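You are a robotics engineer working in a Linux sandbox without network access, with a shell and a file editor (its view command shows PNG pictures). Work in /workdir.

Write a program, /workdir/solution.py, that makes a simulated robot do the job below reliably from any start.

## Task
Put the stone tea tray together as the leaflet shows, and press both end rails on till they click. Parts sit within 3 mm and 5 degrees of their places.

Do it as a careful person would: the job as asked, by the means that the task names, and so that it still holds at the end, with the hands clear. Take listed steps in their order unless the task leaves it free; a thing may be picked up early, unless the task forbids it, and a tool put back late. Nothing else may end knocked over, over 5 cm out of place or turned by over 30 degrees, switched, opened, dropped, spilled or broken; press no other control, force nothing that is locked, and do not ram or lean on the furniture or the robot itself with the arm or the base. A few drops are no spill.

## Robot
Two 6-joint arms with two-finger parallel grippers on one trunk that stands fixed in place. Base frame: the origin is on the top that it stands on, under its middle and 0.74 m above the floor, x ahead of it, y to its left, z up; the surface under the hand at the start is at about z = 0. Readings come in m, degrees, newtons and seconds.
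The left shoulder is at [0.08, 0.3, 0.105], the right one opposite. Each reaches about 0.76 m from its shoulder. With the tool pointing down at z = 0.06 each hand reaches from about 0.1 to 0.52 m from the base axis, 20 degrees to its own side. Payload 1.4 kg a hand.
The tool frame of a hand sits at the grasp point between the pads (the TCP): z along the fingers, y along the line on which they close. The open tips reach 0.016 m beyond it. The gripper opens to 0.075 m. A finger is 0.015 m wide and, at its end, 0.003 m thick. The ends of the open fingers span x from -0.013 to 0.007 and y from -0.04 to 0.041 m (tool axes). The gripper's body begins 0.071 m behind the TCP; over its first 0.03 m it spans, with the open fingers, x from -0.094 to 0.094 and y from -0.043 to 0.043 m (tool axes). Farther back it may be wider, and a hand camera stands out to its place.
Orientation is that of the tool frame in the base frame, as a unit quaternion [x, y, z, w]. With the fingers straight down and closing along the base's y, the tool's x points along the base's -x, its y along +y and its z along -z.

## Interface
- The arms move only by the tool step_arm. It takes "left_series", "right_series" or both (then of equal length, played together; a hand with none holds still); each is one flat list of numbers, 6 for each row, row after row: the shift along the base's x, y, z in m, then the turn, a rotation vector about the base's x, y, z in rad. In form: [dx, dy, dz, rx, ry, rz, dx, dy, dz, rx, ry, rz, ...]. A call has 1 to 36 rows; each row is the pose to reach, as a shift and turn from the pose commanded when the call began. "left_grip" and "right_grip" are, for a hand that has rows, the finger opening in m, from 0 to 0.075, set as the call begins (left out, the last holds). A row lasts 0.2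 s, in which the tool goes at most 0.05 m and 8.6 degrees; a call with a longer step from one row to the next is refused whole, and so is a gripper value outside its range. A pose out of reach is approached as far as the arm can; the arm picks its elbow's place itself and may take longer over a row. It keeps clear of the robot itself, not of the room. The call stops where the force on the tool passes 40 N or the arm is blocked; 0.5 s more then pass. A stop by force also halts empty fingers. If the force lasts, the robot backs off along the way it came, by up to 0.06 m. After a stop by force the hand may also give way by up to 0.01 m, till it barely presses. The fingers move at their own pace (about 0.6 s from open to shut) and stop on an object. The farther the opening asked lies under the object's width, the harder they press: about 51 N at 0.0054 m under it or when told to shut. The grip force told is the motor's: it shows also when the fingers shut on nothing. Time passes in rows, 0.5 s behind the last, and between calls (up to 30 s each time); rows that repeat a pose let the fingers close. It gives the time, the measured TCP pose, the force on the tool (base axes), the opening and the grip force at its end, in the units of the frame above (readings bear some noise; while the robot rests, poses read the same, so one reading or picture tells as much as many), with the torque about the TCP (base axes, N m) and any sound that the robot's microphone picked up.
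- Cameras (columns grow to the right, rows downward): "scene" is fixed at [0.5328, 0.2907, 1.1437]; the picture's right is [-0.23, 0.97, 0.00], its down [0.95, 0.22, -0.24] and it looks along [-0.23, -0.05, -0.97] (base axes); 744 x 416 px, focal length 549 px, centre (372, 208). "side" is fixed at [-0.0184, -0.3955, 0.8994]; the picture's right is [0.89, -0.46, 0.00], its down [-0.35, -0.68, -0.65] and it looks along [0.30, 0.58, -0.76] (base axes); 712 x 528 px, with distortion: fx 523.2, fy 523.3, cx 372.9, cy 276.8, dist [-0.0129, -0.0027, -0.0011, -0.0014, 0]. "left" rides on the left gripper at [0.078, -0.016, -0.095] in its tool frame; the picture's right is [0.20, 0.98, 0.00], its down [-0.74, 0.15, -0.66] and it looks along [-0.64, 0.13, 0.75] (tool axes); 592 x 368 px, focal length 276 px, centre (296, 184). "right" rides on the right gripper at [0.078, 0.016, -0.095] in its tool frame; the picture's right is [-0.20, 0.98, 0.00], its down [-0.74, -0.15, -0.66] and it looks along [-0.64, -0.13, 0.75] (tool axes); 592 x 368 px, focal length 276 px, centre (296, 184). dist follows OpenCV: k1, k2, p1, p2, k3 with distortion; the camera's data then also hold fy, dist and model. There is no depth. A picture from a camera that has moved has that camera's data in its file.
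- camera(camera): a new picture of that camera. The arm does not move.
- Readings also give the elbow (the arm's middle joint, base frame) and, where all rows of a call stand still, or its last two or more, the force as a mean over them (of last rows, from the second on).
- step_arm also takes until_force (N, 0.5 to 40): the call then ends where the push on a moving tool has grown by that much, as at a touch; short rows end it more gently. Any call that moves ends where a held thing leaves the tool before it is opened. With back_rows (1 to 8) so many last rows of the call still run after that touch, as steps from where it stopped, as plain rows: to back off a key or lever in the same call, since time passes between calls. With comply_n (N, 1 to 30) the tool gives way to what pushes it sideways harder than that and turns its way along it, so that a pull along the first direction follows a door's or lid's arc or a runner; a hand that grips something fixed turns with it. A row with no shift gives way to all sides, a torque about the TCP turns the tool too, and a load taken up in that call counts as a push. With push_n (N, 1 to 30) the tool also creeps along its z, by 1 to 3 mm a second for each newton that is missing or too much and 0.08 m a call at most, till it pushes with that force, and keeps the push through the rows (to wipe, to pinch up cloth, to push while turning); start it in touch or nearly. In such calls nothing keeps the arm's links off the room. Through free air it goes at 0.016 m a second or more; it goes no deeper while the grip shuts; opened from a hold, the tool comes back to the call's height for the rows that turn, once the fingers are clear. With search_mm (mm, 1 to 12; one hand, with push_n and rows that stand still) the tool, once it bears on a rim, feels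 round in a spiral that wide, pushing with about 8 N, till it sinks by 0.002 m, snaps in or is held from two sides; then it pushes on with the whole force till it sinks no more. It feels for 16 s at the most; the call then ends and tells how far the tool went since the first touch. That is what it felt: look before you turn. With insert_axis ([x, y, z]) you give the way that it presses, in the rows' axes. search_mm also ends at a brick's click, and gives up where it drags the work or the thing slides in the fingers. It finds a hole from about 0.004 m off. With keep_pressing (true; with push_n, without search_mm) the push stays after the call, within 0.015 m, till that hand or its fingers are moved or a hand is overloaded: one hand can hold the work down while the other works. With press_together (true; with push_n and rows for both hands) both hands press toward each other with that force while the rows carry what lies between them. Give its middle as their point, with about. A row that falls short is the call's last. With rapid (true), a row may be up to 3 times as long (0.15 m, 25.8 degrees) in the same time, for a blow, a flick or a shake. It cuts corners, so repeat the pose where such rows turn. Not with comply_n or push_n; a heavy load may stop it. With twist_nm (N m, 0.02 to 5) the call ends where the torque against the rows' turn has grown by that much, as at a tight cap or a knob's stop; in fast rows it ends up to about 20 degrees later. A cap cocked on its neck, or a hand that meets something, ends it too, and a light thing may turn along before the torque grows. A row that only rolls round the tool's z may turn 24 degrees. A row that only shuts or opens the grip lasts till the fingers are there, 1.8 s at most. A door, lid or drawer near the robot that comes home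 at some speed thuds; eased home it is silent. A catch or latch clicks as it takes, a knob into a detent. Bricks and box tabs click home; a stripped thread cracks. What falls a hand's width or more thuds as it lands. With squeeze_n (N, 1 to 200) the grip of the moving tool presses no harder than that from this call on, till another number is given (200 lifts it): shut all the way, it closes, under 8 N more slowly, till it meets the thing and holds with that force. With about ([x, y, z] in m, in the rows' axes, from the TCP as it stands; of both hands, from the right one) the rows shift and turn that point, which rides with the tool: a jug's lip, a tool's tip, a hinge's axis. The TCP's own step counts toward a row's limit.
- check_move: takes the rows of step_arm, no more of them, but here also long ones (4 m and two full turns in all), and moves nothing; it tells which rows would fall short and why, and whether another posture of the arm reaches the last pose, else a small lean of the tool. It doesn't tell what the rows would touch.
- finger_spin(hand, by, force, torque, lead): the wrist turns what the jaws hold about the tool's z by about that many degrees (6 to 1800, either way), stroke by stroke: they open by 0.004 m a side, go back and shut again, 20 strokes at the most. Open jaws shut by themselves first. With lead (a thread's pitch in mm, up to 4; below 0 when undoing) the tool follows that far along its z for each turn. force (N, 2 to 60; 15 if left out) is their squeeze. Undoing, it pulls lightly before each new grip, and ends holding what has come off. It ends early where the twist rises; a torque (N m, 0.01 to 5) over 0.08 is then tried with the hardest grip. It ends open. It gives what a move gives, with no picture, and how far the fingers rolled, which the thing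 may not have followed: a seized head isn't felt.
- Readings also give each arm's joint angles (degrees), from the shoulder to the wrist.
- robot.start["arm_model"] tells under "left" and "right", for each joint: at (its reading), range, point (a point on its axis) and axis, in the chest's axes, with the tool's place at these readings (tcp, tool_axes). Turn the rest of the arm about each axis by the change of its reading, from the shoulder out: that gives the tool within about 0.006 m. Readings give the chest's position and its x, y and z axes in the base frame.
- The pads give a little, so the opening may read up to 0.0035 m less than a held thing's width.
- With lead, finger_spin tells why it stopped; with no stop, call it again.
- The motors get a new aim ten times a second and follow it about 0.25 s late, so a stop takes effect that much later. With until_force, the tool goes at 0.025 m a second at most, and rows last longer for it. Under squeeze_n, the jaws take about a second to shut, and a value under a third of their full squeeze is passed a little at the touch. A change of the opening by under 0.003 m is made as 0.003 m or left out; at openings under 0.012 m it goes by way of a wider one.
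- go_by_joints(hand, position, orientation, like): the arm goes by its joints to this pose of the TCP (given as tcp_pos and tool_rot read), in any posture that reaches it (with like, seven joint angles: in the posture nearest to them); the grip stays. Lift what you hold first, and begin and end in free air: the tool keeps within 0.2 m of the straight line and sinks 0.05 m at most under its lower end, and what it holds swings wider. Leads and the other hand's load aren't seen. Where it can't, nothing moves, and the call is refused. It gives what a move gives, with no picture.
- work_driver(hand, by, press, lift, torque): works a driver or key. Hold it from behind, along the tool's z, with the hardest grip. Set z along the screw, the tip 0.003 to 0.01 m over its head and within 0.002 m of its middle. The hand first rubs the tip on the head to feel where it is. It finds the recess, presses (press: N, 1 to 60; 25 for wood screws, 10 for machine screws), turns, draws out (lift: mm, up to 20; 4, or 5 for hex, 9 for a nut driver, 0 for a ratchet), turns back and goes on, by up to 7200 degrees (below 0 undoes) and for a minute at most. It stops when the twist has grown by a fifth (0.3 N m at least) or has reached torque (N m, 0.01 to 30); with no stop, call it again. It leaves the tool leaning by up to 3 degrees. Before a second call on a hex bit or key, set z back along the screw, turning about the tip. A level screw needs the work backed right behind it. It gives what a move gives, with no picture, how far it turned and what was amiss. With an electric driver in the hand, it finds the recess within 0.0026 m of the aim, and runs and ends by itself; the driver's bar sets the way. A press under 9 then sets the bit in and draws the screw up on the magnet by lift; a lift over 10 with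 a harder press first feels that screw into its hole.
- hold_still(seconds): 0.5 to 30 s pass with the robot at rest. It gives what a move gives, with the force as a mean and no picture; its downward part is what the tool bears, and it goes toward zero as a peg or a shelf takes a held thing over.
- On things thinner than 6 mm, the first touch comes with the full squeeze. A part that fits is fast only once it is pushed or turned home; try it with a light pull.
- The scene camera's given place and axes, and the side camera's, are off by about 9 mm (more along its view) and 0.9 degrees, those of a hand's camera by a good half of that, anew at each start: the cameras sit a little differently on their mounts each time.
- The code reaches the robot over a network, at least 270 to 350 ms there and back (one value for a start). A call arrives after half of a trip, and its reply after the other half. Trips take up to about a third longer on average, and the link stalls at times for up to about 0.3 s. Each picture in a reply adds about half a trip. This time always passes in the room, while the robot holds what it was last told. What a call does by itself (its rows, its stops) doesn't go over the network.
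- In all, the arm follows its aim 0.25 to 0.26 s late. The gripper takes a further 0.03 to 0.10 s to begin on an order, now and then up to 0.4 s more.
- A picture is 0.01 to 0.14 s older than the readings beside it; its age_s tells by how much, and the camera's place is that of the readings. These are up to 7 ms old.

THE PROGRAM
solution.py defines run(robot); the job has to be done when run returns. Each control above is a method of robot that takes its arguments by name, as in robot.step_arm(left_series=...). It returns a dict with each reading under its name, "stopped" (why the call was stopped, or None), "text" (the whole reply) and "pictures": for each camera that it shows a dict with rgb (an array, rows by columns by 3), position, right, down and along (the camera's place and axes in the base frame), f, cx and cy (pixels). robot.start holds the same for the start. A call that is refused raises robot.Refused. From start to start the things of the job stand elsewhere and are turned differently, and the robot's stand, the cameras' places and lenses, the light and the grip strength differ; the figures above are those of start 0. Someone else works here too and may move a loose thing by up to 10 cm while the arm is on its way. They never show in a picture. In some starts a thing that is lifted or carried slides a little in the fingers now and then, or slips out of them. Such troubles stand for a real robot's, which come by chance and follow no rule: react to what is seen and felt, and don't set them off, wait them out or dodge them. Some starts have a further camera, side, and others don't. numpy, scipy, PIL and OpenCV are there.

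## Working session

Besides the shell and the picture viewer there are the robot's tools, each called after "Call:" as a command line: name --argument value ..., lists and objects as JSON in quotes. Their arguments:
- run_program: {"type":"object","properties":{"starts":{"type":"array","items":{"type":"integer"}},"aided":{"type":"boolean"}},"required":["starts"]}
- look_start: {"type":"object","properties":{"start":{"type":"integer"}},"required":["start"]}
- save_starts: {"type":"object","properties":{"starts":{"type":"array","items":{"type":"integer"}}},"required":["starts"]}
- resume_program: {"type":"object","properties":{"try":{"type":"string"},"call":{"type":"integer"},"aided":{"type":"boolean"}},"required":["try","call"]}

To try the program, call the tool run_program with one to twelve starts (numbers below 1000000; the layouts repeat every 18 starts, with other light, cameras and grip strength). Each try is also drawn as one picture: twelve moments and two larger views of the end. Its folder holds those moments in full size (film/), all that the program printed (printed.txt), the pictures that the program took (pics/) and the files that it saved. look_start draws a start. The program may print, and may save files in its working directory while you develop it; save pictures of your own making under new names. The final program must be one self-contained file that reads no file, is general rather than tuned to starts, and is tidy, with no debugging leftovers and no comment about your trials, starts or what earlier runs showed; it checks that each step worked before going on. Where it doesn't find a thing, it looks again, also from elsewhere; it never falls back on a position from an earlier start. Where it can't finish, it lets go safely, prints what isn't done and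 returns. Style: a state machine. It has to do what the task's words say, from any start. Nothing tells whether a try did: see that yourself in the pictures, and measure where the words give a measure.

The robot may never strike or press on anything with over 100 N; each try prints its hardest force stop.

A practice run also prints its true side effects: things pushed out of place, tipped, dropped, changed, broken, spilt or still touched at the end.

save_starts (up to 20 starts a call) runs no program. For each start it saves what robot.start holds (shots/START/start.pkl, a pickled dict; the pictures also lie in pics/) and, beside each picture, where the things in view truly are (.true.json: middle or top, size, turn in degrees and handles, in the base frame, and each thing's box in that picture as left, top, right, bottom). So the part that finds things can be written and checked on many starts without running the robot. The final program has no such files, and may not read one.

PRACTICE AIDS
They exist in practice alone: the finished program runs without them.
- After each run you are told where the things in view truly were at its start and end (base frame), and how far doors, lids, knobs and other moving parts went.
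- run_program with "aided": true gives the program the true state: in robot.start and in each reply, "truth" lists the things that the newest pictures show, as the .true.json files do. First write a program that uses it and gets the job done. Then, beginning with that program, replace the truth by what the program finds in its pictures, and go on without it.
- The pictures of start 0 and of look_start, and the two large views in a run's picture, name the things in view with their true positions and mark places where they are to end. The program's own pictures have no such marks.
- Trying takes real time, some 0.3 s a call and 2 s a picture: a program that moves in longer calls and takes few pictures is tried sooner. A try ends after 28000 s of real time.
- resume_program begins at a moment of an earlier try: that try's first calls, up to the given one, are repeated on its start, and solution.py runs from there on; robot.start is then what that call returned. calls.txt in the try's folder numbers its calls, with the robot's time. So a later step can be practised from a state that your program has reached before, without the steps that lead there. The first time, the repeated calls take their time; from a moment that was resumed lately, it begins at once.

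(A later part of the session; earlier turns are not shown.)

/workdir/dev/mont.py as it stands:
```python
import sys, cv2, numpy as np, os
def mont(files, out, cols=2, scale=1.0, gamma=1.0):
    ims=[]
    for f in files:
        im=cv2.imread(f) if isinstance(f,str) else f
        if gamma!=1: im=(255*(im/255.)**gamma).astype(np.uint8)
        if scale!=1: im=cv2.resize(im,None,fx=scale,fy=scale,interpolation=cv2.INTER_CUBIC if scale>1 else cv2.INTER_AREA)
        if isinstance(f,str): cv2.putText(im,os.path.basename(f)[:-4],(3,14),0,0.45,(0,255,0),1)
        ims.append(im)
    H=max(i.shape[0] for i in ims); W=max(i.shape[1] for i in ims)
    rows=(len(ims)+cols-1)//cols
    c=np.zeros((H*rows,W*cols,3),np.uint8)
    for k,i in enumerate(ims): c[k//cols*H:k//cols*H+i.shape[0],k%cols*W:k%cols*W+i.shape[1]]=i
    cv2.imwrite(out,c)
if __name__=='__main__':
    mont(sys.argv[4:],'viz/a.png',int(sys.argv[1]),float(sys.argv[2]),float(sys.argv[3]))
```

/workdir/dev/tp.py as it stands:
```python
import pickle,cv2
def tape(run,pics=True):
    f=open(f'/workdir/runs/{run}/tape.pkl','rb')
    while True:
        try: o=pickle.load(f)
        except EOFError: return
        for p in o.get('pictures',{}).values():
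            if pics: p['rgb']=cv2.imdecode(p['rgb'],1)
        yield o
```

```bash
cd /workdir && sed -n 1,260p src/h_job.py
```

```text
# ---------------------------------------------------------------- the job

DRAWN_IN = np.array([0, -15.7, 96.3, 84.4, 0, 0])
PARKED = (np.array([140, 25, 57, 82, 0, 0]), np.array([100, -15.7, 96.3, 84.4, 0, 0]))
PATCH = Shape([[(-140, -70, 0), (140, 70, 50)]], [], BLUE)
PATCHES = [shift(x, y) @ turn("z", 90) for y in (0.45, 0.15, -0.15, -0.45) for x in (0.22, 0.42)]


def ends_of(shape):
    return np.array([(shape.low[0], 0, 0), (shape.high[0], 0, 0)])


class Hands(Senses):
    """The moves and checks that the states of the job share."""

    def __init__(self, robot):
        super().__init__(robot)
        self.plan, self.relayed = None, False

    @property
    def fitter(self):
        return min(self.arms, key=lambda arm: apart(self.tray.world, arm.base))

    def nearest_arm(self, T):
        free = [arm for arm in self.arms if arm is not self.holder]
        return min(free, key=lambda arm: apart(T, arm.base) - 0.1 * (arm is self.fitter))

    def go(self, arm, goal, gap=None):
        if goal is None:
            raise Setback(f"the {arm.hand} arm can't reach there")
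        load = [apply(self.part.local, skin(self.kind.shape))] if self.holder is arm else []
        corners = self.planner(with_part=not load).route(arm, goal, arm.gap if gap is None else gap, load)
        arm.travel(corners, **({} if gap is None else arm.opening(gap)))

    @staticmethod
    def joints_for(arm, T):
        goal = arm.tool.readings_for(T)
        if joint_room(goal) < -1.5:
            raise Setback(f"the {arm.hand} arm can't reach there")
        return goal

    def glide(self, arm, T, **options):
        arm.glide(self.joints_for(arm, T), **options)

    @staticmethod
    def rise(arm, height):
        arm.glide(lifted(arm, arm.tool.world[2, 3] + height))

    @staticmethod
    def park(arm, where=PARKED[0]):
        goal = where * (SIDE[arm.hand], 1, 1, 1, 1, 1)
        if np.abs(arm.tool.q - goal).max() > 3:
            swings = [DRAWN_IN + (swing, 0, 0, 0, 0, 0) for swing in (arm.tool.q[0], 100 * SIDE[arm.hand])]
            arm.travel([lifted(arm, CRUISE), *swings, goal])

    def make_way_for(self, arm):
        for other in self.arms:
            if other is not arm:
                self.park(other)

    def view_of(self, arm, shape, T, skip=0):
        """Goes where the hand camera shows a shape well, with the wrist not turned far."""
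        near = raised(arm, level(T) @ DOWN, 0.06, 0.4)
        near = arm.tool.q if near is None or apart(arm.tool.world, T) < 0.12 else near * (1, 1, 1, 1, 1, 0)
        views = self.planner(with_part=True).viewpoints(arm, shape, T, 0.025)
        views.sort(key=lambda view: -view[0] / (1 + np.abs(view[1] - near).max() / 150))
        if not views:
            return None
        self.make_way_for(arm)
        self.go(arm, views[skip % len(views)][1], Arm.WIDE_OPEN)
        return self.look(arm)

    def straddle(self, arm, kind, frame, pick, see):
        """Sets the open fingers round a thing, looking and correcting on the way."""
        above = shift(z=kind.shape.high[2] - kind.grip.depth + 0.012)
        self.go(arm, arm.tool.readings_for(frame() @ above @ pick), kind.grip.width + MARGIN)
        for lift, tolerance in ((above, 3 * MM), (np.eye(4), 2.5 * MM)):
            for attempt in range(4):
                if attempt or lift is not above:
                    self.glide(arm, frame() @ lift @ pick)
                if not see(self.look(arm)):
                    raise Setback(f"the {kind.name} is not under the hand")
                miss = np.linalg.norm((frame() @ lift @ pick - arm.tool.world)[:3, 3])
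                if miss < tolerance:
                    break
            if miss > 2 * tolerance:
                raise Setback(f"the hand stays {miss / MM:.0f} mm from its place at the {kind.name}")

    @staticmethod
    def gripping(arm, kind):
        return abs(arm.gap - kind.grip.width + 1 * MM) < 2.5 * MM

    def check_grip(self, arm, kind):
        if not self.gripping(arm, kind):
            raise Setback(f"the fingers read {arm.gap / MM:.0f} mm, so they don't hold the {kind.name}")

    def let_go(self, arm, parent):
        arm.relax()
        self.part.attach(parent)
        arm.grip(self.kind.grip.width + 8 * MM)
        self.rise(arm, 0.03)

    def over_target(self, height):
        """The pose of the part at a height above the place that it is bound for."""
        return (np.eye(4) if self.relayed else self.tray.world) @ shift(z=height) @ self.plan.target

    def holding(self, height):
        return self.over_target(height) @ inverse(self.part.local)

    def height_left(self):
        """How far the held part still is above its place, at the fingers."""
        return self.plan.arm.tool.world[2, 3] - self.holding(0)[2, 3]

    def off_target(self, height):
        """How far the ends of the part lie from where they would be at a height above its place."""
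        ends = ends_of(self.kind.shape)
        return apply(self.part.world, ends) - apply(self.over_target(height), ends)

    def near_seat(self, beside, above):
        miss = self.off_target(0)
        return not self.relayed and np.abs(miss[:, :2]).max() < beside and miss[:, 2].max() < above

    def hover(self, height, tolerance):
        """Looks and corrects till the held part is at a height straight above its seat."""
        arm = self.plan.arm
        for attempt in range(4):
            self.check_grip(arm, self.kind)
            view = self.look(arm)
            self.see_held(view, not attempt)
            if not self.see_tray(view) and not attempt and not self.see_tray(self.look_from_above()):
                return False
            miss = np.abs(self.off_target(height)).max(0)
            if np.hypot(*miss[:2]) < tolerance and miss[2] < 3 * MM:
                break
            self.glide(arm, self.holding(height))
        return True

    def feel_in(self, before, stroke, scale):
        """Makes one stroke, with its waves scaled; tells whether the part followed."""
        arm, lead = self.plan.arm, np.copysign(1, self.plan.hold[0, 3])
        end, goals = lead * (self.kind.shape.high[0] - 7 * MM), []
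        widths, periods = np.transpose([stroke.along, stroke.across, stroke.about])
        for row, (low, high, outward) in enumerate(np.linspace(before.goal, stroke.goal, stroke.rows + 1) * MM):
            along, across, about = scale * widths * np.sin(2 * np.pi * row / periods)
            T = shift(end + lead * outward, 0, low) @ exp(spread(along, across, yaw=about))
            T = T @ turn("y", (high - low) / (2 * end) / DEG) @ shift(-end)
            T = self.over_target(0) @ T @ inverse(self.part.local)
            goals.append(self.joints_for(arm, T))
        arm.trace(np.vstack([steps(arm.base, arm.tool.q, goals[0], 4 * MM), *goals[1:]]))
        return arm.tool.world[2, 3] - T[2, 3] < 4.5 * MM


class Assembly(Hands):
    """The state machine. Each state is a method that does one step, checks it and returns the
    next state; a `Setback` in any of them leads to `recover`."""
    MOST_SETBACKS, MOST_STEPS, MOST_PULLS = 12, 150, 4

    def __init__(self, robot):
        super().__init__(robot)
        self.todo = [Place(kind, seat) for kind in LEAFLET_STEPS for seat in kind.seats]
        self.calibrated, self.lost = [], None
        self.setbacks = self.steps = self.tries = self.pulls = 0

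    def run(self):
        state = self.take_stock
        while state:
            try:
                state = state()
            except (Setback, self.robot.Refused) as trouble:
                state = self.retry(self.recover, trouble)
            self.steps += 1
            if state and (self.setbacks >= self.MOST_SETBACKS or self.steps >= self.MOST_STEPS):
                state = self.give_up()

    def retry(self, state, reason):
        print(f"Setback: {reason}.")
        self.setbacks += 1
        return state

    # ---- finding things

    def take_stock(self):
        """Clears the scene camera's view and finds the tray and all that lies about."""
        for arm in self.arms:
            self.park(arm, PARKED[self.setbacks % 4 == 3])
        self.survey()
        if not self.tray_known:
            return self.search
        if self.holder:
            return self.carry
        return self.inspect if self.kind else self.choose

    def calibrate(self):
        """Learns an arm's errors from views of the tray."""
        arm = next(arm for arm in (self.fitter, *self.arms) if arm not in self.calibrated)
        towards, used, seen = (self.tray.world - arm.base)[:2, 3], [], 0
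        bearing = turn("z", np.arctan2(towards[1], towards[0]) / DEG)
        goal = solve_joints(arm.base, arm.base @ bearing @ shift(0.22, 0, 0.06) @ DOWN)
        self.make_way_for(arm)
        while seen < 7 and len(used) < seen + 3:
            self.go(arm, goal, Arm.WIDE_OPEN)
            used.append(goal)
            seen += self.see_tray(self.look(arm), [STILL]) is not None
            views = self.planner().viewpoints(arm, TRAY.shape, self.tray.world, 0.035 if seen else 0.06)
            novelty = [worth * np.linalg.norm((np.array(used) - q) * (1, 1, 1, 2, 2, 0.5), axis=1).min()
                       for worth, q in views]
            goal = views[np.argmax(novelty)][1] if views else goal + (8, 0, 0, 0, 0, 0)
        if seen < 5 and (arm is self.fitter or self.setbacks < 2):
            raise Setback(f"the {arm.hand} hand's camera doesn't find the tray")
        self.calibrated.append(arm)
        return self.choose

    def choose(self):
        """Chooses the part for the leaflet's next step: one that was lost, or the nearest."""
        if not self.todo:
            return self.finish
        if len(self.calibrated) < len(self.arms):
            return self.calibrate
        kind = self.todo[0].kind
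        things = [thing for thing in self.loose if thing.kind is kind and not self.is_refuted(thing.pose)]
        if len(things) < (1 if self.lost is None else self.missing(kind)):
            return self.search
        near = self.fitter.base if self.lost is None else self.lost
        thing = min(things, key=lambda thing: apart(thing.pose, near) - 0.5 * min(thing.score, 0.6))
        self.loose.remove(thing)
        self.adopt(self.part, thing)
        self.kind = kind
        return self.examine

    def search(self):
        """Looks with the hands for what the scene camera doesn't show: round the place where a
        part was lost, then all over the table."""
        kind = self.todo[0].kind if self.tray_known else TRAY
        if kind is not TRAY and self.lost is not None:
            for skip in (0, 9, 25):
                view = self.view_of(self.nearest_arm(self.lost), PATCH, level(self.lost), skip + self.setbacks)
                thing = view and self.comb(view, kind, self.lost)
                if thing:
                    self.adopt(self.part, thing)
                    self.kind = kind
                    return self.examine
        for patch in PATCHES:
            view = self.view_of(self.nearest_arm(patch), PATCH, patch, self.setbacks)
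            if view and kind is TRAY:
                self.find_tray(view)
                if self.tray_known:
                    return self.carry if self.holder else self.choose
            elif view:
                found = [Sighting(kind, thing.pose, thing.score) for thing in self.find_loose(Overview(view))
                         if thing.kind is kind and not self.is_refuted(thing.pose)]
                if found:
                    self.loose, self.lost = self.loose + found, found[0].pose
                    return self.choose
        self.refuted, self.lost = [], self.lost if self.setbacks % 2 else None
        raise Setback(f"a {kind.name} is not in sight")

    def examine(self):
        """Looks at the part from close by: where exactly it lies, and on which side."""
```

```bash
cd /workdir && sed -n 260,520p src/h_job.py; cat dev/dbg.py; cat /tmp/stop.py /tmp/ed.py
```

```text
        """Looks at the part from close by: where exactly it lies, and on which side."""
        arm, seen_at, verdict = self.nearest_arm(self.part.world), self.part.world, None
        for skip in (0, 6, 14):
            view = self.view_of(arm, self.kind.shape, self.part.world, skip + 3 * self.setbacks)
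            if view is None:
                break
            if self.over_tray(self.part.world):
                self.see_tray(view)
            before, (verdict, worth) = verdict, self.recognise(view)
            if verdict is not None and (verdict == before or verdict == 0 and worth > 0.8):
                self.kind, offset = POSTURES[self.kind][verdict]
                self.part.move(offset)
                self.see_neighbours(view, self.part.world, 0.06)
                return self.plan_move
            if verdict is None and before is None and skip:
                break
        self.refuted.append(seen_at)
        raise Setback(f"no {self.kind.name} lies where one was seen")

    # ---- getting hold of a part

    def plan_move(self):
        """Chooses the arm and the grasp, and a spot on the way if the part has to change hands."""
        kind, fitter, planner, source = self.kind, self.fitter, self.planner(), self.part.world
        lean = lean_needed(fitter, self.tray.world, self.todo)
        if lean > (max(LEANS) if self.pulls else EASY_LEAN) and self.pulls < self.MOST_PULLS:
            return self.draw_tray
        if kind.upright is not None:
            raise Setback(f"the {kind.name} has fallen over")
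        seat = self.tray.world @ self.todo[0].seat
        offers = {arm: planner.picks(arm, kind, source) for arm in self.arms}
        plans = [planner.transfer(arm, kind, offers[arm], seat, kind.fit.entry + 0.01, 1) for arm in self.arms]
        plans = [plan._replace(cost=plan.cost + 8 * (plan.arm is not fitter)) for plan in plans]
        plan, self.relayed = min(plans, key=lambda plan: plan.cost), False
        if plan.cost > (1e3 if kind is RAIL or self.over_tray(source) else 6):
            if not any(offers.values()) and kind.grip.spare:
                offers = {arm: planner.picks(arm, kind, source, kind.grip.spare) for arm in self.arms}
            relay = planner.relay(offers, kind, fitter, seat)
            if relay.cost + 5 < plan.cost:
                plan, self.relayed = relay, True
        if plan.cost == np.inf:
            raise Setback(f"neither hand can bring the {kind.name} to the tray")
        self.plan = plan if self.relayed else plan._replace(target=inverse(self.tray.world) @ plan.target)
        return self.approach

    def draw_tray(self):
        """Shifts the tray a little by one of its walls, so that all its seats come within reach."""
        arm, self.pulls = self.fitter, self.pulls + 1
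        move = Planner(self.loose_things() + self.part_things()).tray_shift(arm, self.tray.world, self.todo)
        plan = None if move is None else self.planner(with_part=True).tray_handle(arm, self.tray.world, move)
        if plan is None or plan.cost == np.inf:
            return self.plan_move
        self.make_way_for(arm)
        self.straddle(arm, WALL, lambda: self.tray.world @ plan.hold, plan.pick, self.see_tray)
        arm.grip(0)
        self.check_grip(arm, WALL)
        self.tray.attach(arm.tool)
        try:
            arm.insist(self.joints_for(arm, plan.target @ arm.tool.world))
            arm.relax()
        finally:
            self.tray.attach(None)
            self.tray.reset(level(self.tray.world), spread(6, 6, 3, 0.3, 0.3, 4))
            arm.grip(WALL.grip.width + 8 * MM)
        self.rise(arm, 0.03)
        self.kind = None
        return self.take_stock

    def approach(self):
        """Sets the open fingers round the part."""
        self.make_way_for(self.plan.arm)
        self.straddle(self.plan.arm, self.kind, lambda: self.part.world, self.plan.pick,
                      lambda view: self.see_part(view, (STILL, spread(8, 3, yaw=2)), enough=0.45, good=0.8))
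        return self.grasp

    def grasp(self):
        """Shuts the fingers, which centre the part between them, and lifts it."""
        arm, rolled = self.plan.arm, not np.allclose(self.plan.pick, self.plan.hold)
        in_place, source = self.kind is PAN and self.near_seat(8 * MM, 3 * MM), self.part.world
        self.part.attach(arm.tool)
        arm.grip(0)
        self.check_grip(arm, self.kind)
        self.part.loosen(spread(0.6, 10, 2 if rolled else 0.5, 20, 0.3, 10))
        for _ in range(2):
            self.part.pin(inverse(self.plan.hold), spread(FREE, 0.4, FREE, 0.7, FREE, 0.3))
        self.tries, self.lost = 0, None
        if in_place:
            return self.centre
        self.rise(arm, 0.025 + self.over_tray(source) * max(0, TRAY.shape.high[2] - source[2, 3]))
        self.check_grip(arm, self.kind)
        return self.set_aside if self.relayed else self.align

    def carry(self):
        """Goes on with a part that is still held."""
        return self.put_down if self.relayed else self.align

    def put_down(self):
        """Finds a free spot for the held part, so that it can be taken anew."""
        arm, hold, planner = self.holder, inverse(self.part.local), self.planner()
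        for seat in (self.tray.world @ self.todo[0].seat, None):
            plan = planner.relay({arm: [(0, hold, hold)]}, self.kind, arm if seat is None else self.fitter, seat)
            if plan.cost < np.inf:
                self.plan, self.relayed = plan, True
                return self.set_aside
        raise Setback(f"there is no free spot for the {self.kind.name}")

    def set_aside(self):
        """Lays the part on the free spot from which it is taken again."""
        arm = self.plan.arm
        self.go(arm, arm.tool.readings_for(self.holding(0.03)))
        self.check_grip(arm, self.kind)
        self.see_held(self.look(arm), True)
        self.glide(arm, self.holding(-3 * MM))
        if self.height_left() > 7 * MM:
            raise Setback(f"the {self.kind.name} stays {self.height_left() / MM:.0f} mm above the table")
        self.let_go(arm, None)
        self.adopt(self.part, Sighting(self.kind, level(self.part.world, self.kind.rest)))
        return self.examine

    # ---- putting it in

    def align(self):
        """Brings the part over its seat."""
        arm, entry = self.plan.arm, self.kind.fit.entry
        room = min(joint_room(arm.tool.readings_for(self.holding(height))) for height in (0, entry + 7 * MM))
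        self.tries += 1
        if room < 0.5 or self.tries > 3:
            return self.retry(self.put_down, f"the {self.kind.name} doesn't go in with this grasp")
        self.go(arm, raised(arm, self.holding(entry), self.holding(entry + 0.02)[2, 3]))
        if not self.hover(entry + 7 * MM, 2.5 * MM):
            return self.retry(self.take_stock, "the tray is not where it was seen")
        return self.insert

    def insert(self):
        """Feels the part into its seat, the wider the more often that has failed, and lets go of it."""
        arm, fit = self.plan.arm, self.kind.fit
        if all(self.feel_in(*pair, 0.75 + 0.25 * self.tries) for pair in zip(fit.strokes, fit.strokes[1:])):
            self.glide(arm, self.holding(-4 * MM), step=4 * MM)
        self.tray.loosen(spread(0.3, 0.3, yaw=0.07))
        self.check_grip(arm, self.kind)
        height = self.height_left()
        if height > 5.5 * MM:
            arm.relax()
            self.rise(arm, fit.entry + 0.02 - min(height, fit.entry))
            return self.retry(self.align, f"the {self.kind.name} stays {height / MM:.0f} mm above its seat")
        if self.kind is PAN:
            return self.centre
        self.let_go(arm, self.tray)
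        return self.inspect

    def centre(self):
        """Sets the pan down anew till it lies in the middle of its play, and lets go of it."""
        arm, aim = self.plan.arm, np.zeros(2)
        for attempt in range(5):
            view = self.look(arm)
            self.see_held(view, True)
            self.see_tray(view)
            miss = self.off_target(0).mean(0)[:2]
            if np.linalg.norm(miss) < 1 * MM:
                break
            aim -= 0.6 * miss * (attempt > 0)
            for height in (9 * MM, -2 * MM):
                self.glide(arm, shift(*aim) @ self.holding(height), step=4 * MM)
            self.check_grip(arm, self.kind)
        self.let_go(arm, self.tray)
        return self.inspect

    def inspect(self):
        """Looks whether the part sits in its place."""
        arm, fit = self.plan.arm, self.kind.fit
        play = 0.4 + fit.play / MM / 2
        self.part.reset(shift(z=fit.rest) @ self.plan.target, spread(play, play, 0.4, 0.5, 0.15, play / 3), self.tray)
        doubts = (STILL, spread(3, 2, 6, 1.5, 3, 1), spread(6, 8, 10, 3, 5, 4))
        for skip in (0, 7, 20):
            view = self.view_of(arm, self.kind.shape, self.part.world, skip + self.setbacks)
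            if view and self.see_tray(view) and self.see_part(view, doubts, enough=0.5, good=0.72):
                break
        else:
            self.part.attach(None)
            self.lost = self.part.world
            raise Setback(f"the {self.kind.name} is not seen in its seat")
        miss = self.off_target(fit.rest)
        if np.linalg.norm(miss.mean(0)[:2]) > 2.1 * MM or miss[:, 2].max() > 3 * MM:
            return self.retry(self.plan_move, f"the {self.kind.name} lies {np.abs(miss).max() / MM:.0f} mm off its seat")
        return self.press if self.kind is RAIL else self.tick_off

    def press(self):
        """Presses the middle of a rail down with shut fingers till it clicks."""
        arm, top = self.plan.arm, self.kind.shape.high[2]
        tool = self.planner().fingertips_on(arm, self.over_target(top))
        self.go(arm, arm.tool.readings_for(self.over_target(top + 0.02) @ tool), 0)
        if not self.see_tray(self.look(arm)):
            raise Setback("the tray is not under the hand")
        self.glide(arm, self.over_target(top - 2 * MM) @ tool)
        arm.press((22, 30, 38))
        arm.relax()
        self.rise(arm, 0.03)
        return self.tick_off if arm.clicked else self.retry(self.inspect, "the rail did not click")

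    def tick_off(self):
        """Notes the step as done; after trouble, other things may lie elsewhere."""
        state = self.take_stock if self.setbacks and len(self.todo) > 1 else self.choose
        self.seated.append(self.todo.pop(0))
        self.kind, self.lost, self.refuted, self.setbacks, self.steps = None, None, [], 0, 0
        for arm in self.arms:
            arm.clicked = False
        return state

    # ---- trouble, and the end

    def recover(self):
        """Takes the hands out of the work, and notes where a part has left them."""
        arm = self.holder
        if arm and not self.gripping(arm, self.kind):
            self.lost = self.part.world
            self.part.attach(self.tray if self.kind.fit and self.near_seat(6 * MM, self.kind.fit.entry + 0.01) else None)
            arm.grip(self.kind.grip.width + 8 * MM)
        if self.part.parent is None:
            self.kind = None
        for arm in self.arms:
            if arm.tool.world[2, 3] < CRUISE - 0.02:
                arm.relax()
                self.rise(arm, 0.03)
        return self.take_stock

    def finish(self):
        for arm in self.arms:
            self.park(arm)
        print("The tea tray is put together.")

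    def lay_down(self):
        """Lowers a held part till it touches something, and lets go of it."""
        arm = self.holder
        floor = arm.tool.readings_for(shift(z=-self.part.world[2, 3]) @ arm.tool.world)
        if floor is not None:
            arm.play([*steps(arm.base, arm.aim, floor, 5 * MM)], until_force=12)
            self.let_go(arm, None)

    def give_up(self):
        """Lays down what is held, takes the hands away and tells what is left to do."""
        for step in (lambda: self.holder and self.put_down()(), lambda: self.holder and self.lay_down(),
                     *(lambda arm=arm: self.park(arm) for arm in self.arms)):
            try:
                step()
            except (Setback, self.robot.Refused) as trouble:
                print(f"Setback: {trouble}.")
        print("Not done:", ", ".join(kind.name for kind, _ in self.todo) or "parking the arms")


def run(robot):
    Assembly(robot).run()


# ======== development logging
import pickle, time, os, traceback
np.set_printoptions(precision=2, suppress=True, linewidth=220)
class Tape:
    def __init__(s, robot, save=True):
        s.r, s.start, s.Refused, s.n, s.t, s.truth = robot, robot.start, robot.Refused, 0, 0, None
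        s.f = open('tape.pkl', 'wb') if save else None; s.put(robot.start); s.out = open('log.txt', 'w') if save else sys.stdout
    def put(s, o):
        if s.f:
            o = dict(o)
            if 'pictures' in o: o['pictures'] = {c: dict(p, rgb=cv2.imencode('.png', p['rgb'])[1]) for c, p in o['pictures'].items()}
            pickle.dump(o, s.f); s.f.flush()
    def say(s, *a): s.out.write('%d %.0f ' % (s.n, s.t) + ' '.join(str(x) for x in a) + '\n'); s.out.flush()
    def __getattr__(s, name):
        def call(**k):
            try: o = getattr(s.r, name)(**k)
            except s.Refused as e:
                s.put({'refused': str(e), 'call': (name, k)}); s.say('REFUSED', name, str(e)[:300]); raise
            s.n += 1; s.t = o.get('time', s.t); s.put(dict(o, call=(name, k))); s.truth = o.get('truth') or s.truth
            odd = [l for l in o['text'].split('\n') if l and not any(l.startswith(p) for p in ('time', 'left_', 'right_', 'chest', 'left joints', 'right joints', 'truth'))]
            if name not in ("camera", "check_move") and (odd or o['stopped']): s.say('   !', name, o['stopped'], ' | '.join(odd)[:400])
            return o
        return call
import sys
U6 = np.array([1e3] * 3 + [1 / DEG] * 3)
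def true_pose(t):
    return shift(t['centre'][0], t['centre'][1], t['foot_top_z'][1]) @ turn('z', t['yaw'] + (90 if t['name'] in ('notched bearer', 'end rail') else 0))
class Logged(Assembly):
    STOP = None
    def vs_truth(s, frame, kind):
        ts = [t for t in s.robot.truth or [] if t['name'].split()[-1] == kind.name.split()[-1] and 'leaf' not in t['name'] and kind.name[:4] in t['name']]
        c = [true_pose(t) @ shift(z=-kind.shape.high[2]) for t in ts]
        if not c: return ''
        T = min(c, key=lambda T: np.linalg.norm(T[:3, 3] - frame.world[:3, 3])); e = log(inverse(frame.world) @ T @ (turn('z', 180) if T[:3, 0] @ frame.world[:3, 0] < 0 else np.eye(4)))
        t = min(ts, key=lambda t: np.linalg.norm(t['centre'] - frame.world[:3, 3]))
        return 'true-est %s' % (e * U6)[[0, 1, 2, 5]].round(1) + (' TILT %d' % t['tilt'] if t['tilt'] else '')
    def measure(s, view, frame, shape, doubts, *a, **k):
        before = inverse(view.camera.world) @ frame.world; global LAST; LAST = []
        m = super().measure(view, frame, shape, doubts, *a, **k); kind = TRAY if frame is s.tray else s.kind
        d = log(inverse(before) @ inverse(view.camera.world) @ frame.world) * U6
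        s.robot.say('   ', kind.name, 'OK' if m else 'FAIL', ' '.join('q%.2f/%s/%d' % (r.quality, '-' if r.ends is None else '%.1f' % r.ends, r.count) if r else 'none' for _, r in LAST), d.round(1), s.vs_truth(frame, kind))
        s.shown(view, LAST); return m
    def shown(s, view, ms): pass
    def survey(s):
        try: super().survey()
        finally: s.robot.say('   survey', 'leaflet' if s.leaflet else 'NO LEAFLET', *['%s(%d,%d,%d|%d)' % (t.kind.name[:4], *(t.pose[:2, 3] * 1e3), heading(t.pose), t.score * 100) for t in s.loose])
    def say_plan(s):
        p = s.plan
        s.robot.say('   plan', s.kind.name, p.arm.hand, 'cost %.1f' % p.cost, 'relay' * s.relayed, 'lean %.0f' % (np.arccos(min(1, -p.hold[2, 2])) / DEG), 'off %.0f' % abs(p.hold[0, 3] * 1e3), 'roll %.0f' % (np.linalg.norm(log(inverse(p.hold) @ p.pick)[3:]) / DEG), 'at', (s.part.world[:3, 3] * 1e3).round())
    def recognise(s, view):
        global LAST; LAST = []; s.trial = LAST
        r = super().recognise(view); s.robot.say('   recognise', r[0], '%.2f' % r[1], ' '.join('%.2f' % merit(m) for _, m in s.trial)); return r
    def comb(s, view, kind, T):
        global LAST; r = super().comb(view, kind, T); ms = [e for e in LAST if e[0].shape is kind.shape and not e[0].on_table]
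        s.robot.say('   comb', None if r is None else (log(r.pose) * U6).round(), len(ms), ' '.join('%.2f' % v for v in sorted((merit(m) for _, m in ms), reverse=True)[:8])); s.shown(view, ms); return r
    def off_target(s, h):
        m = super().off_target(h)
        if sys._getframe(1).f_code.co_name in ('centre', 'inspect'): s.robot.say('   off', (m.mean(0) * 1e3).round(1), 'ends z', (m[:, 2] * 1e3).round(1))
        return m
    def retry(s, state, reason):
        s.robot.say('SETBACK', reason); return super().retry(state, reason)
    def feel_in(s, a, b, c):
        r = super().feel_in(a, b, c); s.robot.say('      stroke', b.goal, 'h %.1f' % (Assembly.height_left(s) * 1e3), '' if r else 'STUCK'); return r
    def height_left(s):
        h = super().height_left(); a = s.plan.arm; s.robot.say('   height %.1f' % (h * 1e3), 'force', a.reply[a.hand + '_force']); return h
def _state(name):
    def f(s):
        s.robot.say(name.upper())
        if name == 'approach': s.say_plan()
        if s.STOP and s.STOP(s, name): return None
        return getattr(Assembly, name)(s)
    f.__name__ = name; return f
for _n in 'take_stock calibrate choose search examine plan_move draw_tray nudge approach grasp hand_over put_down set_aside align insert centre press inspect recover finish give_up'.split():
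    if hasattr(Assembly, _n): setattr(Logged, _n, _state(_n))
LAST = []
_run = Matcher.run
def _logged_run(m): r = _run(m); LAST.append((m, r)); return r
Matcher.run = _logged_run
_glide = Arm.glide
def _logged_glide(a, goal, *x, **k):
    q0, T = a.tool.q, a.tool.at(goal); T0 = a.tool.world
    try: _glide(a, goal, *x, **k)
    finally: a.robot.say('      glide', ((T[:3, 3] - T0[:3, 3]) * 1e3).round(1), 'miss', ((a.tool.world[:3, 3] - T[:3, 3]) * 1e3).round(1), 'dq', (goal - q0).round(1), 'err', a.tool.q - goal)
Arm.glide = _logged_glide
_insist = Arm.insist
def _logged_insist(a, goal):
    follow = a.follow
    def f(path, **k):
        follow(path, **k); a.robot.say('      insist left', ((a.tool.at(goal) - a.tool.world)[:3, 3] * 1e3).round(1), 'lead', (a.aim - a.tool.q).round(1), 'q', a.tool.q.round(), a.reply[a.hand + '_force'], a.gap)
    a.follow = f
    try: _insist(a, goal)
    finally: del a.follow
Arm.insist = _logged_insist
_press = Arm.press
def _logged_press(a, forces):
    play, T = a.play, a.tool.world
    def f(path, **k):
        r = play(path, **k); a.robot.say('      press moved', ((a.tool.world - T)[:3, 3] * 1e3).round(1), 'lead', (a.aim - a.tool.q).round(1), 'q', a.tool.q.round(), a.reply[a.hand + '_force'], 'lean %.0f' % (np.arccos(min(1, -T[2, 2])) / DEG)); return r
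    a.play = f
    try: _press(a, forces)
    finally: del a.play
Arm.press = _logged_press
def run(robot):
    tape = Tape(robot)
    try: Logged(tape).run()
    except Exception: tape.say(traceback.format_exc()); raise
Logged.STOP = staticmethod(lambda s, name: s.setbacks > 6)
def sub(f,a,b,c=1):
    s=open('/workdir/src/'+f).read(); assert a in s,(f,a); open('/workdir/src/'+f,'w').write(s.replace(a,b,c))
def between(f,a,b,new):
    s=open('/workdir/src/'+f).read(); i=s.index(a); j=s.index(b,i) if b else len(s); open('/workdir/src/'+f,'w').write(s[:i]+new+s[j:])
```

```bash
cd /workdir && ls runs 2>/dev/null | tail -3; ls; cat dev/res.py dev/show dev/sb; cat dev/replay.py; python3 dev/res.py 029
```

```text
029_start22
029_start7
029_start9
dev
pics
runs
shots
solution.py
src
start0
viz
"""res.py RUNPREFIX: one line per try, from the last truth in its tape and its log"""
import sys,glob,re; sys.path.insert(0,'/workdir/dev')
import numpy as np
from tp import tape
for d in sorted(glob.glob(f'/workdir/runs/{sys.argv[1]}_*'),key=lambda d:int(d.split('start')[-1])):
    log=open(d+'/log.txt').read().splitlines()
    sb=[l.split(' ',3)[0]+':'+l.split('SETBACK')[1].strip()[:58] for l in log if 'SETBACK' in l]
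    print(d.split('/')[-1],log[-1][:30],'relays',sum('SET_ASIDE' in l for l in log),'TRACEBACK' if any('Traceback' in l for l in log) else '')
    for s in sb: print('      ',s)
#!/bin/bash
awk -v a=$2 -v b=$3 '$1>=a && $1<=b' /workdir/runs/$1/log.txt | cut -c1-${4:-200}
#!/bin/bash
# sb RUN [lines before] : context of setbacks
grep -B${2:-6} -E "SETBACK|Traceback" /workdir/runs/$1/log.txt | cut -c1-${3:-165}
"""replay.py RUN [first last]: replays a tape through the present code; draws the matches of calls first..last"""
import sys,os; sys.path.insert(0,'/workdir/dev')
src=open(f'/workdir/runs/{sys.argv[1]}/solution.py').read() if __name__=='__main__' and not os.environ.get('NEW') else open('/workdir/dev/core.py').read()+open('/workdir/dev/dbg.py').read()
exec(compile(src,'core','exec'))
from mont import mont
def tape(run):
    f=open(f'/workdir/runs/{run}/tape.pkl','rb')
    while True:
        try: o=pickle.load(f)
        except EOFError: return
        for p in o.get('pictures',{}).values(): p['rgb']=cv2.imdecode(p['rgb'],1)
        yield o
class End(Exception): pass
class Player:
    class Refused(Exception): pass
    def __init__(s,run,last): s.g=tape(run); s.start=next(s.g); s.n=0; s.last=last
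    def __getattr__(s,name):
        def call(**k):
            o=next(s.g,None); s.n+=1
            if o is None or s.n>s.last: raise End()
            if o['call'][0]!=name or o['call'][1].get('camera')!=k.get('camera'): print('DIVERGED',s.n,name,o['call'][0]); raise End()
            if 'refused' in o: raise s.Refused(o['refused'])
            return o
        return call
def draw(view,ms,scale=1,gamma=.65):
    im=(255*(view.image[...,::-1].clip(0,255)/255.)**gamma).astype('u1'); im[view.hidden>0,0]=110
    im=cv2.resize(im,None,fx=scale,fy=scale,interpolation=cv2.INTER_CUBIC)
    for m in ms:
        if not hasattr(m,'detail'): continue
        ch,px,n,found,miss,ag,J=m.detail
        for p,a in zip(px+n*(found-miss)[:,None],ag): cv2.circle(im,tuple(((p+.5)*scale-.5).round().astype(int).tolist()),1,(0,255,0) if a>.3 else (0,0,255),-1)
    return im
def replay(run,first=0,last=10**6,quiet=False,want=None):
    shots={}
    class Shown(Logged):
        def shown(s,view,ms):
            if s.robot.n>=first and (want is None or s.robot.n in want): shots.setdefault(s.robot.n,[view,[]])[1].append(max(ms,key=lambda e:merit(e[1]))[0])
    t=Tape(Player(run,last),False); say=t.say; t.say=lambda *a: (t.n>=first and not quiet) and say(*a); A=Shown(t)
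    try: A.run()
    except End: pass
    return A,shots
if __name__=='__main__':
    want=[int(x) for x in sys.argv[2].split(',')] if ',' in sys.argv[2] else None
    a,b=(min(want),max(want)) if want else map(int,sys.argv[2:4])
    A,shots=replay(sys.argv[1],a,b,bool(want),want); ims=[]
    for n,(v,ms) in list(shots.items())[:9]:
        im=draw(v,ms,1 if len(shots)>2 else 1.5); cv2.putText(im,str(n),(3,14),0,.5,(0,255,255),1); ims.append(im)
    if ims: mont(ims,'/workdir/viz/a.png',3 if len(ims)>4 else 2)
029_start2 442 1135 FINISH relays 4 
       110:the bearer stays 26 mm above its seat
029_start7 463 1194 FINISH relays 3 
       268:the dark slat is not under the hand
       327:the right arm was stopped: stopped in row 13 (right hand):
       422:the left arm was stopped: stopped in row 5 (left hand): th
029_start9 458 1108 FINISH relays 3 
       236:no pale slat lies where one was seen
029_start10 499 1318 FINISH relays 5 
       129:the pale slat stays 6 mm above its seat
       139:the pale slat stays 6 mm above its seat
       149:the pale slat stays 6 mm above its seat
       149:the pale slat doesn't go in with this grasp
       284:the pale slat is not under the hand
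       357:the dark slat is not under the hand
029_start11 546 1285 FINISH relays 6 
029_start12 571 1309 FINISH relays 3 
       216:the pale slat is not under the hand
       240:neither hand can bring the pale slat to the tray
029_start13 559 1429 RECOVER relays 4 
       284:the pale slat stays 7 mm above its seat
       455:the end rail stays 14 mm above its seat
       488:the end rail has fallen over
       498:the end rail has fallen over
       510:no end rail lies where one was seen
       521:no end rail lies where one was seen
       531:the end rail has fallen over
       544:no end rail lies where one was seen
       559:no end rail lies where one was seen
029_start14 470 1354 RECOVER relays 4 
       364:no end rail lies where one was seen
       399:no end rail lies where one was seen
       420:a end rail is not in sight
       422:no end rail lies where one was seen
       440:no end rail lies where one was seen
       450:no end rail lies where one was seen
       460:the end rail has fallen over
       470:the end rail has fallen over
029_start15 419 1204 RECOVER relays 4 
       75:the bearer is not under the hand
       212:the pale slat is not under the hand
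       357:the dark slat is not under the hand
       367:the dark slat is not under the hand
       377:the dark slat is not under the hand
       389:the dark slat is not under the hand
       399:the dark slat is not under the hand
       409:the dark slat is not under the hand
       419:the dark slat is not under the hand
029_start16 554 1190 FINISH relays 4 
       207:the pale slat is not under the hand
       534:the end rail stays 13 mm above its seat
029_start17 512 1230 FINISH relays 5 
029_start22 532 1296 FINISH relays 6 
```

```bash
cd /workdir && dev/show 029_start15 335 379 170; python3 dev/replay.py 029_start15 353,355,357,363,365,367
```

```text
336 923     dark slat OK q0.88/0.9/105 [-1.3  1.2 -0.6  0.  -0.1 -0. ] true-est [-4.6 -5.1  0.2  0.1]
336 923    recognise 0 0.89 0.89
336 923 PLAN_MOVE
336 923 APPROACH
336 923    plan dark slat right cost 0.3 relay lean 0 off 0 roll 0 at [ 361. -151.   -0.]
338 928     dark slat OK q0.61/1.0/75 q0.60/1.0/73 [ 0.2  1.4  0.  -0.1 -0.2 -0. ] true-est [-4.5 -6.   0.1  0.2]
339 930       glide [ 1.8 -2.8 -0.8] miss [-0.3 -0.1  0.4] dq [-0.6  0.1  0.1 -0.2  0.   0.2] err [ 0.06 -0.02 -0.06  0.15 -0.03  0.11]
340 930     dark slat OK q0.75/1.0/53 [ 0.2 -0.5 -0.  -0.  -0.   0.1] true-est [-4.5 -5.9  0.1  0.1]
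341 933       glide [  0.1   0.6 -22. ] miss [-0.2 -0.3  1. ] dq [ 0.1  1.4  3.1 -4.6  0.  -0.1] err [-0.03 -0.15 -0.04  0.15 -0.02 -0.05]
342 933     dark slat OK q0.67/1.0/56 q0.67/1.0/56 [ 0.2 -0.1 -0.3  0.  -0.   0. ] true-est [-4.6 -5.8  0.1  0.1]
342 933 GRASP
344 938       glide [-0. -0. 25.] miss [ 0.6 -0.2 -1.6] dq [-0.  -1.6 -3.6  5.2 -0.   0. ] err [-0.05  0.14  0.02 -0.21 -0.04 -0.01]
344 938 SET_ASIDE
346 943     dark slat OK q0.83/-/25 [ 0.   0.2  0.  -0.1 -0.   0.1] true-est [-5.1  2.1  0.2  0.2]
347 946       glide [ -0.7   1.2 -30.8] miss [ 0.  -1.2  3.1] dq [ 0.4  2.2  4.4 -6.9 -0.1 -0.1] err [-0.17 -0.4  -0.2   0.69  0.04 -0.16]
347 946    height 0.1 force [-0.2, -0.5, 0.9]
350 952       glide [-0. -0. 30.] miss [-0.  -0.4  0.3] dq [-0.1 -2.1 -4.3  6.5 -0.   0.1] err [-0.02 -0.02 -0.11  0.22  0.    0.03]
350 952 EXAMINE
355 977     dark slat OK q0.82/0.9/98 [-0.3  0.2 -0.1  0.   0.   0. ] true-est [-5.2  2.4  0.1  0.3]
355 977    recognise 0 0.84 0.84 0.84 0.84
355 977 PLAN_MOVE
355 977 APPROACH
355 977    plan dark slat left cost 0.3  lean 0 off 0 roll 0 at [165. -26.  -0.]
357 982     dark slat FAIL q0.32/-/45 q0.33/-/45 [-0.  0.  0. -0.  0.  0.] true-est [-5.2  2.4  0.1  0.3]
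357 982 SETBACK the dark slat is not under the hand
357 982 RECOVER
359 987       glide [-0.  0. 30.] miss [-0.2  0.3  1.8] dq [ 0.1 -1.4 -5.   6.4  0.  -0.1] err [-0.01 -0.08 -0.33  0.47 -0.01 -0.01]
359 987 TAKE_STOCK
362 1000     stone tray OK q0.86/0.9/348 [-0.2  0.2  0.1  0.  -0.   0. ] true-est [ 5.4 -3.   1.   0.4]
362 1000    survey leaflet dark(424,-195,1|92) dark(165,-27,59|92) end (147,48,57|86) end (202,283,89|65)
362 1000 CHOOSE
362 1000 EXAMINE
365 1013     dark slat OK q0.93/0.9/100 [ 0.7  0.6 -0.3  0.  -0.  -0. ] true-est [ 5.6 -2.3  0.1  0.3]
365 1013    recognise 0 0.93 0.93
365 1013 PLAN_MOVE
365 1013 APPROACH
365 1013    plan dark slat left cost 0.3  lean 0 off 0 roll 0 at [165. -27.  -0.]
367 1019     dark slat FAIL q0.32/-/46 q0.32/-/46 [ 0. -0. -0. -0.  0.  0.] true-est [ 5.6 -2.3  0.1  0.3]
367 1019 SETBACK the dark slat is not under the hand
367 1019 RECOVER
369 1023       glide [-0.  0. 30.] miss [-0.4  0.7  0. ] dq [ 0.1 -1.3 -5.1  6.4  0.  -0.1] err [-0.01  0.03 -0.06  0.25 -0.02  0.09]
369 1023 TAKE_STOCK
372 1037     stone tray OK q0.86/0.8/348 [ 0.   0.   0.1  0.  -0.   0. ] true-est [ 5.5 -3.   1.   0.4]
372 1037    survey leaflet dark(424,-195,1|91) dark(165,-27,59|90) end (146,47,57|87) end (202,282,88|65)
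372 1037 CHOOSE
372 1037 EXAMINE
375 1050     dark slat OK q0.89/0.9/90 [ 0.1  0.5 -0.  -0.   0.   0.1] true-est [ 5.5 -2.2  0.   0.2]
375 1050    recognise 0 0.89 0.89
375 1050 PLAN_MOVE
375 1050 APPROACH
375 1050    plan dark slat left cost 0.3  lean 0 off 0 roll 0 at [165. -27.  -0.]
377 1056     dark slat FAIL q0.38/-/49 q0.38/-/49 [0. 0. 0. 0. 0. 0.] true-est [ 5.5 -2.2  0.   0.2]
377 1056 SETBACK the dark slat is not under the hand
377 1056 RECOVER
379 1060       glide [-0.  0. 30.] miss [-1.   0.1 -0.7] dq [ 0.1 -1.3 -5.   6.4  0.  -0.1] err [-0.16 -0.03  0.17 -0.11  0.01  0.09]
379 1060 TAKE_STOCK
Setback: the bearer is not under the hand.
Setback: the pale slat is not under the hand.
Setback: the dark slat is not under the hand.
Setback: the dark slat is not under the hand.
```

View /workdir/viz/a.png

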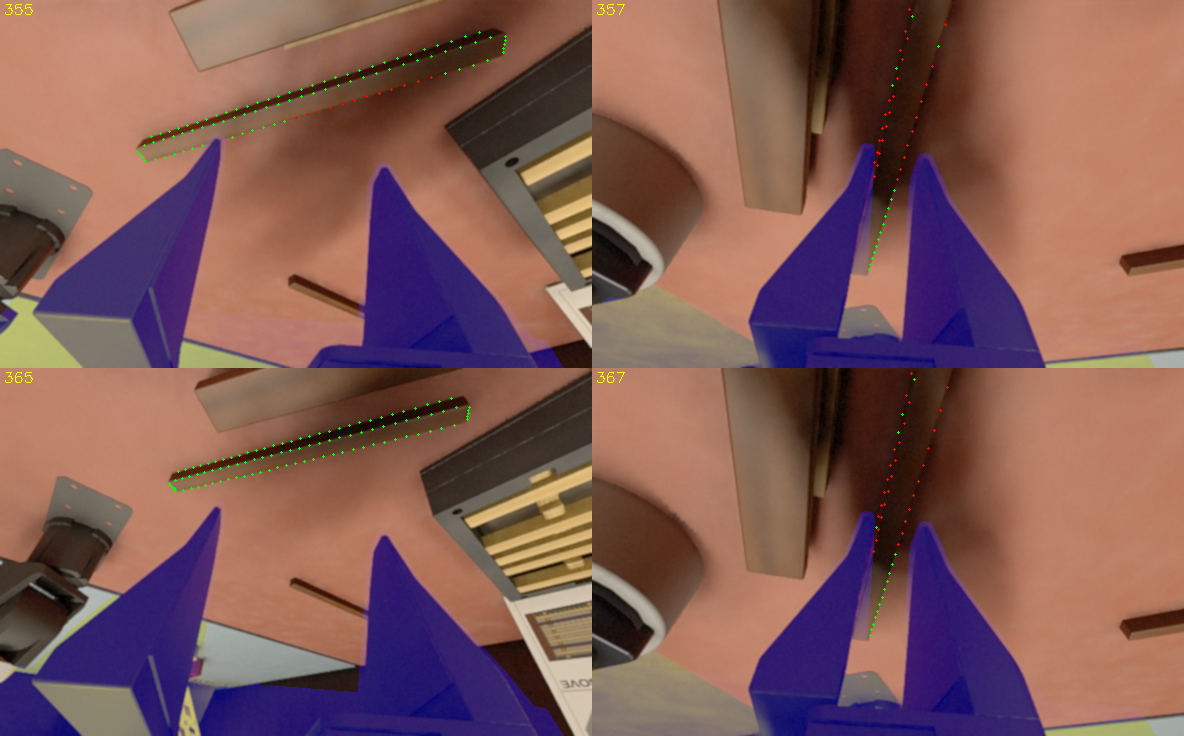

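```bash
cd /workdir && for r in 029_start7 029_start10 029_start12 029_start15 029_start16; do grep -B1 "not under the hand" runs/$r/log.txt | grep FAIL | head -3 | cut -c1-170; done; cat dev/zoom.py; python3 dev/zoom.py 029_start15 357,377 220 0 400 200 4
```

```text
268 698     dark slat FAIL q0.17/0.1/77 q0.22/0.5/74 [ 0.  0.  0.  0.  0. -0.] true-est [64.3 19.1 -0.1 -0.2]
284 748     pale slat FAIL q0.03/0.0/64 q0.04/0.1/72 [ 0.  0.  0.  0. -0.  0.] true-est [ 45.6 -42.   -0.1  -2.5]
357 955     dark slat FAIL q0.45/-/50 q0.45/-/50 [-0.  0.  0. -0.  0.  0.] true-est [-2.2  0.1 -0.   0.3]
216 543     pale slat FAIL q0.02/0.0/75 q0.02/0.0/75 [-0.  0.  0.  0.  0.  0.] true-est [ 30.7 -46.   -0.   -2.3]
75 206     bearer FAIL q0.12/0.1/165 q0.26/0.3/160 [-0.  0. -0.  0. -0. -0.] true-est [87.1  3.4  1.   0.2]
212 552     pale slat FAIL q0.44/0.5/37 q0.50/0.5/37 [-0. -0.  0. -0.  0. -0.] true-est [ 1.2  1.4 11.   1.2]
357 982     dark slat FAIL q0.32/-/45 q0.33/-/45 [-0.  0.  0. -0.  0.  0.] true-est [-5.2  2.4  0.1  0.3]
207 511     pale slat FAIL q0.04/0.1/36 q0.05/0.1/36 [ 0.  0. -0.  0. -0. -0.] true-est [-55.1 -29.3   0.2  -0.8]
"""zoom.py RUN n1,n2 x0 y0 x1 y1 [scale]: prior (cyan) and fitted (red) model edges of the part"""
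import sys; sys.argv0=list(sys.argv); sys.path.insert(0,'/workdir/dev')
import os
RUN=sys.argv[1]; want=[int(x) for x in sys.argv[2].split(',')]; x0,y0,x1,y1=map(int,sys.argv[3:7]); sc=int(sys.argv[7]) if len(sys.argv)>7 else 4
src=open('/workdir/dev/replay.py').read().split("if __name__=='__main__':\n    want")[0]
exec(src)
A,shots=replay(RUN,min(want),max(want),True,want); ims=[]
for n,(v,ms) in shots.items():
    im=(255*(v.image[y0:y1,x0:x1,::-1].clip(0,255)/255.)**.65).astype('u1'); im=cv2.resize(im,None,fx=sc,fy=sc,interpolation=cv2.INTER_CUBIC)
    m=ms[0]
    def dots(px,c):
        for p in px: cv2.circle(im,tuple((((p-(x0,y0))+.5)*sc-.5).round().astype(int).tolist()),2,c,-1)
    dots(v.project(apply(m.predicted,m.shape.points[m.visible(m.predicted)])),(255,255,0))
    if hasattr(m,'detail'):
        ch,px,nn,found,miss,ag,J=m.detail; dots(px+nn*(found-miss)[:,None],(0,0,255))
    cv2.putText(im,str(n),(3,14),0,.5,(0,255,255),1); ims.append(im)
mont(ims,'/workdir/viz/a.png',len(ims) if len(ims)<4 else 3)
Setback: the bearer is not under the hand.
Setback: the pale slat is not under the hand.
Setback: the dark slat is not under the hand.
Setback: the dark slat is not under the hand.
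Setback: the dark slat is not under the hand.
```

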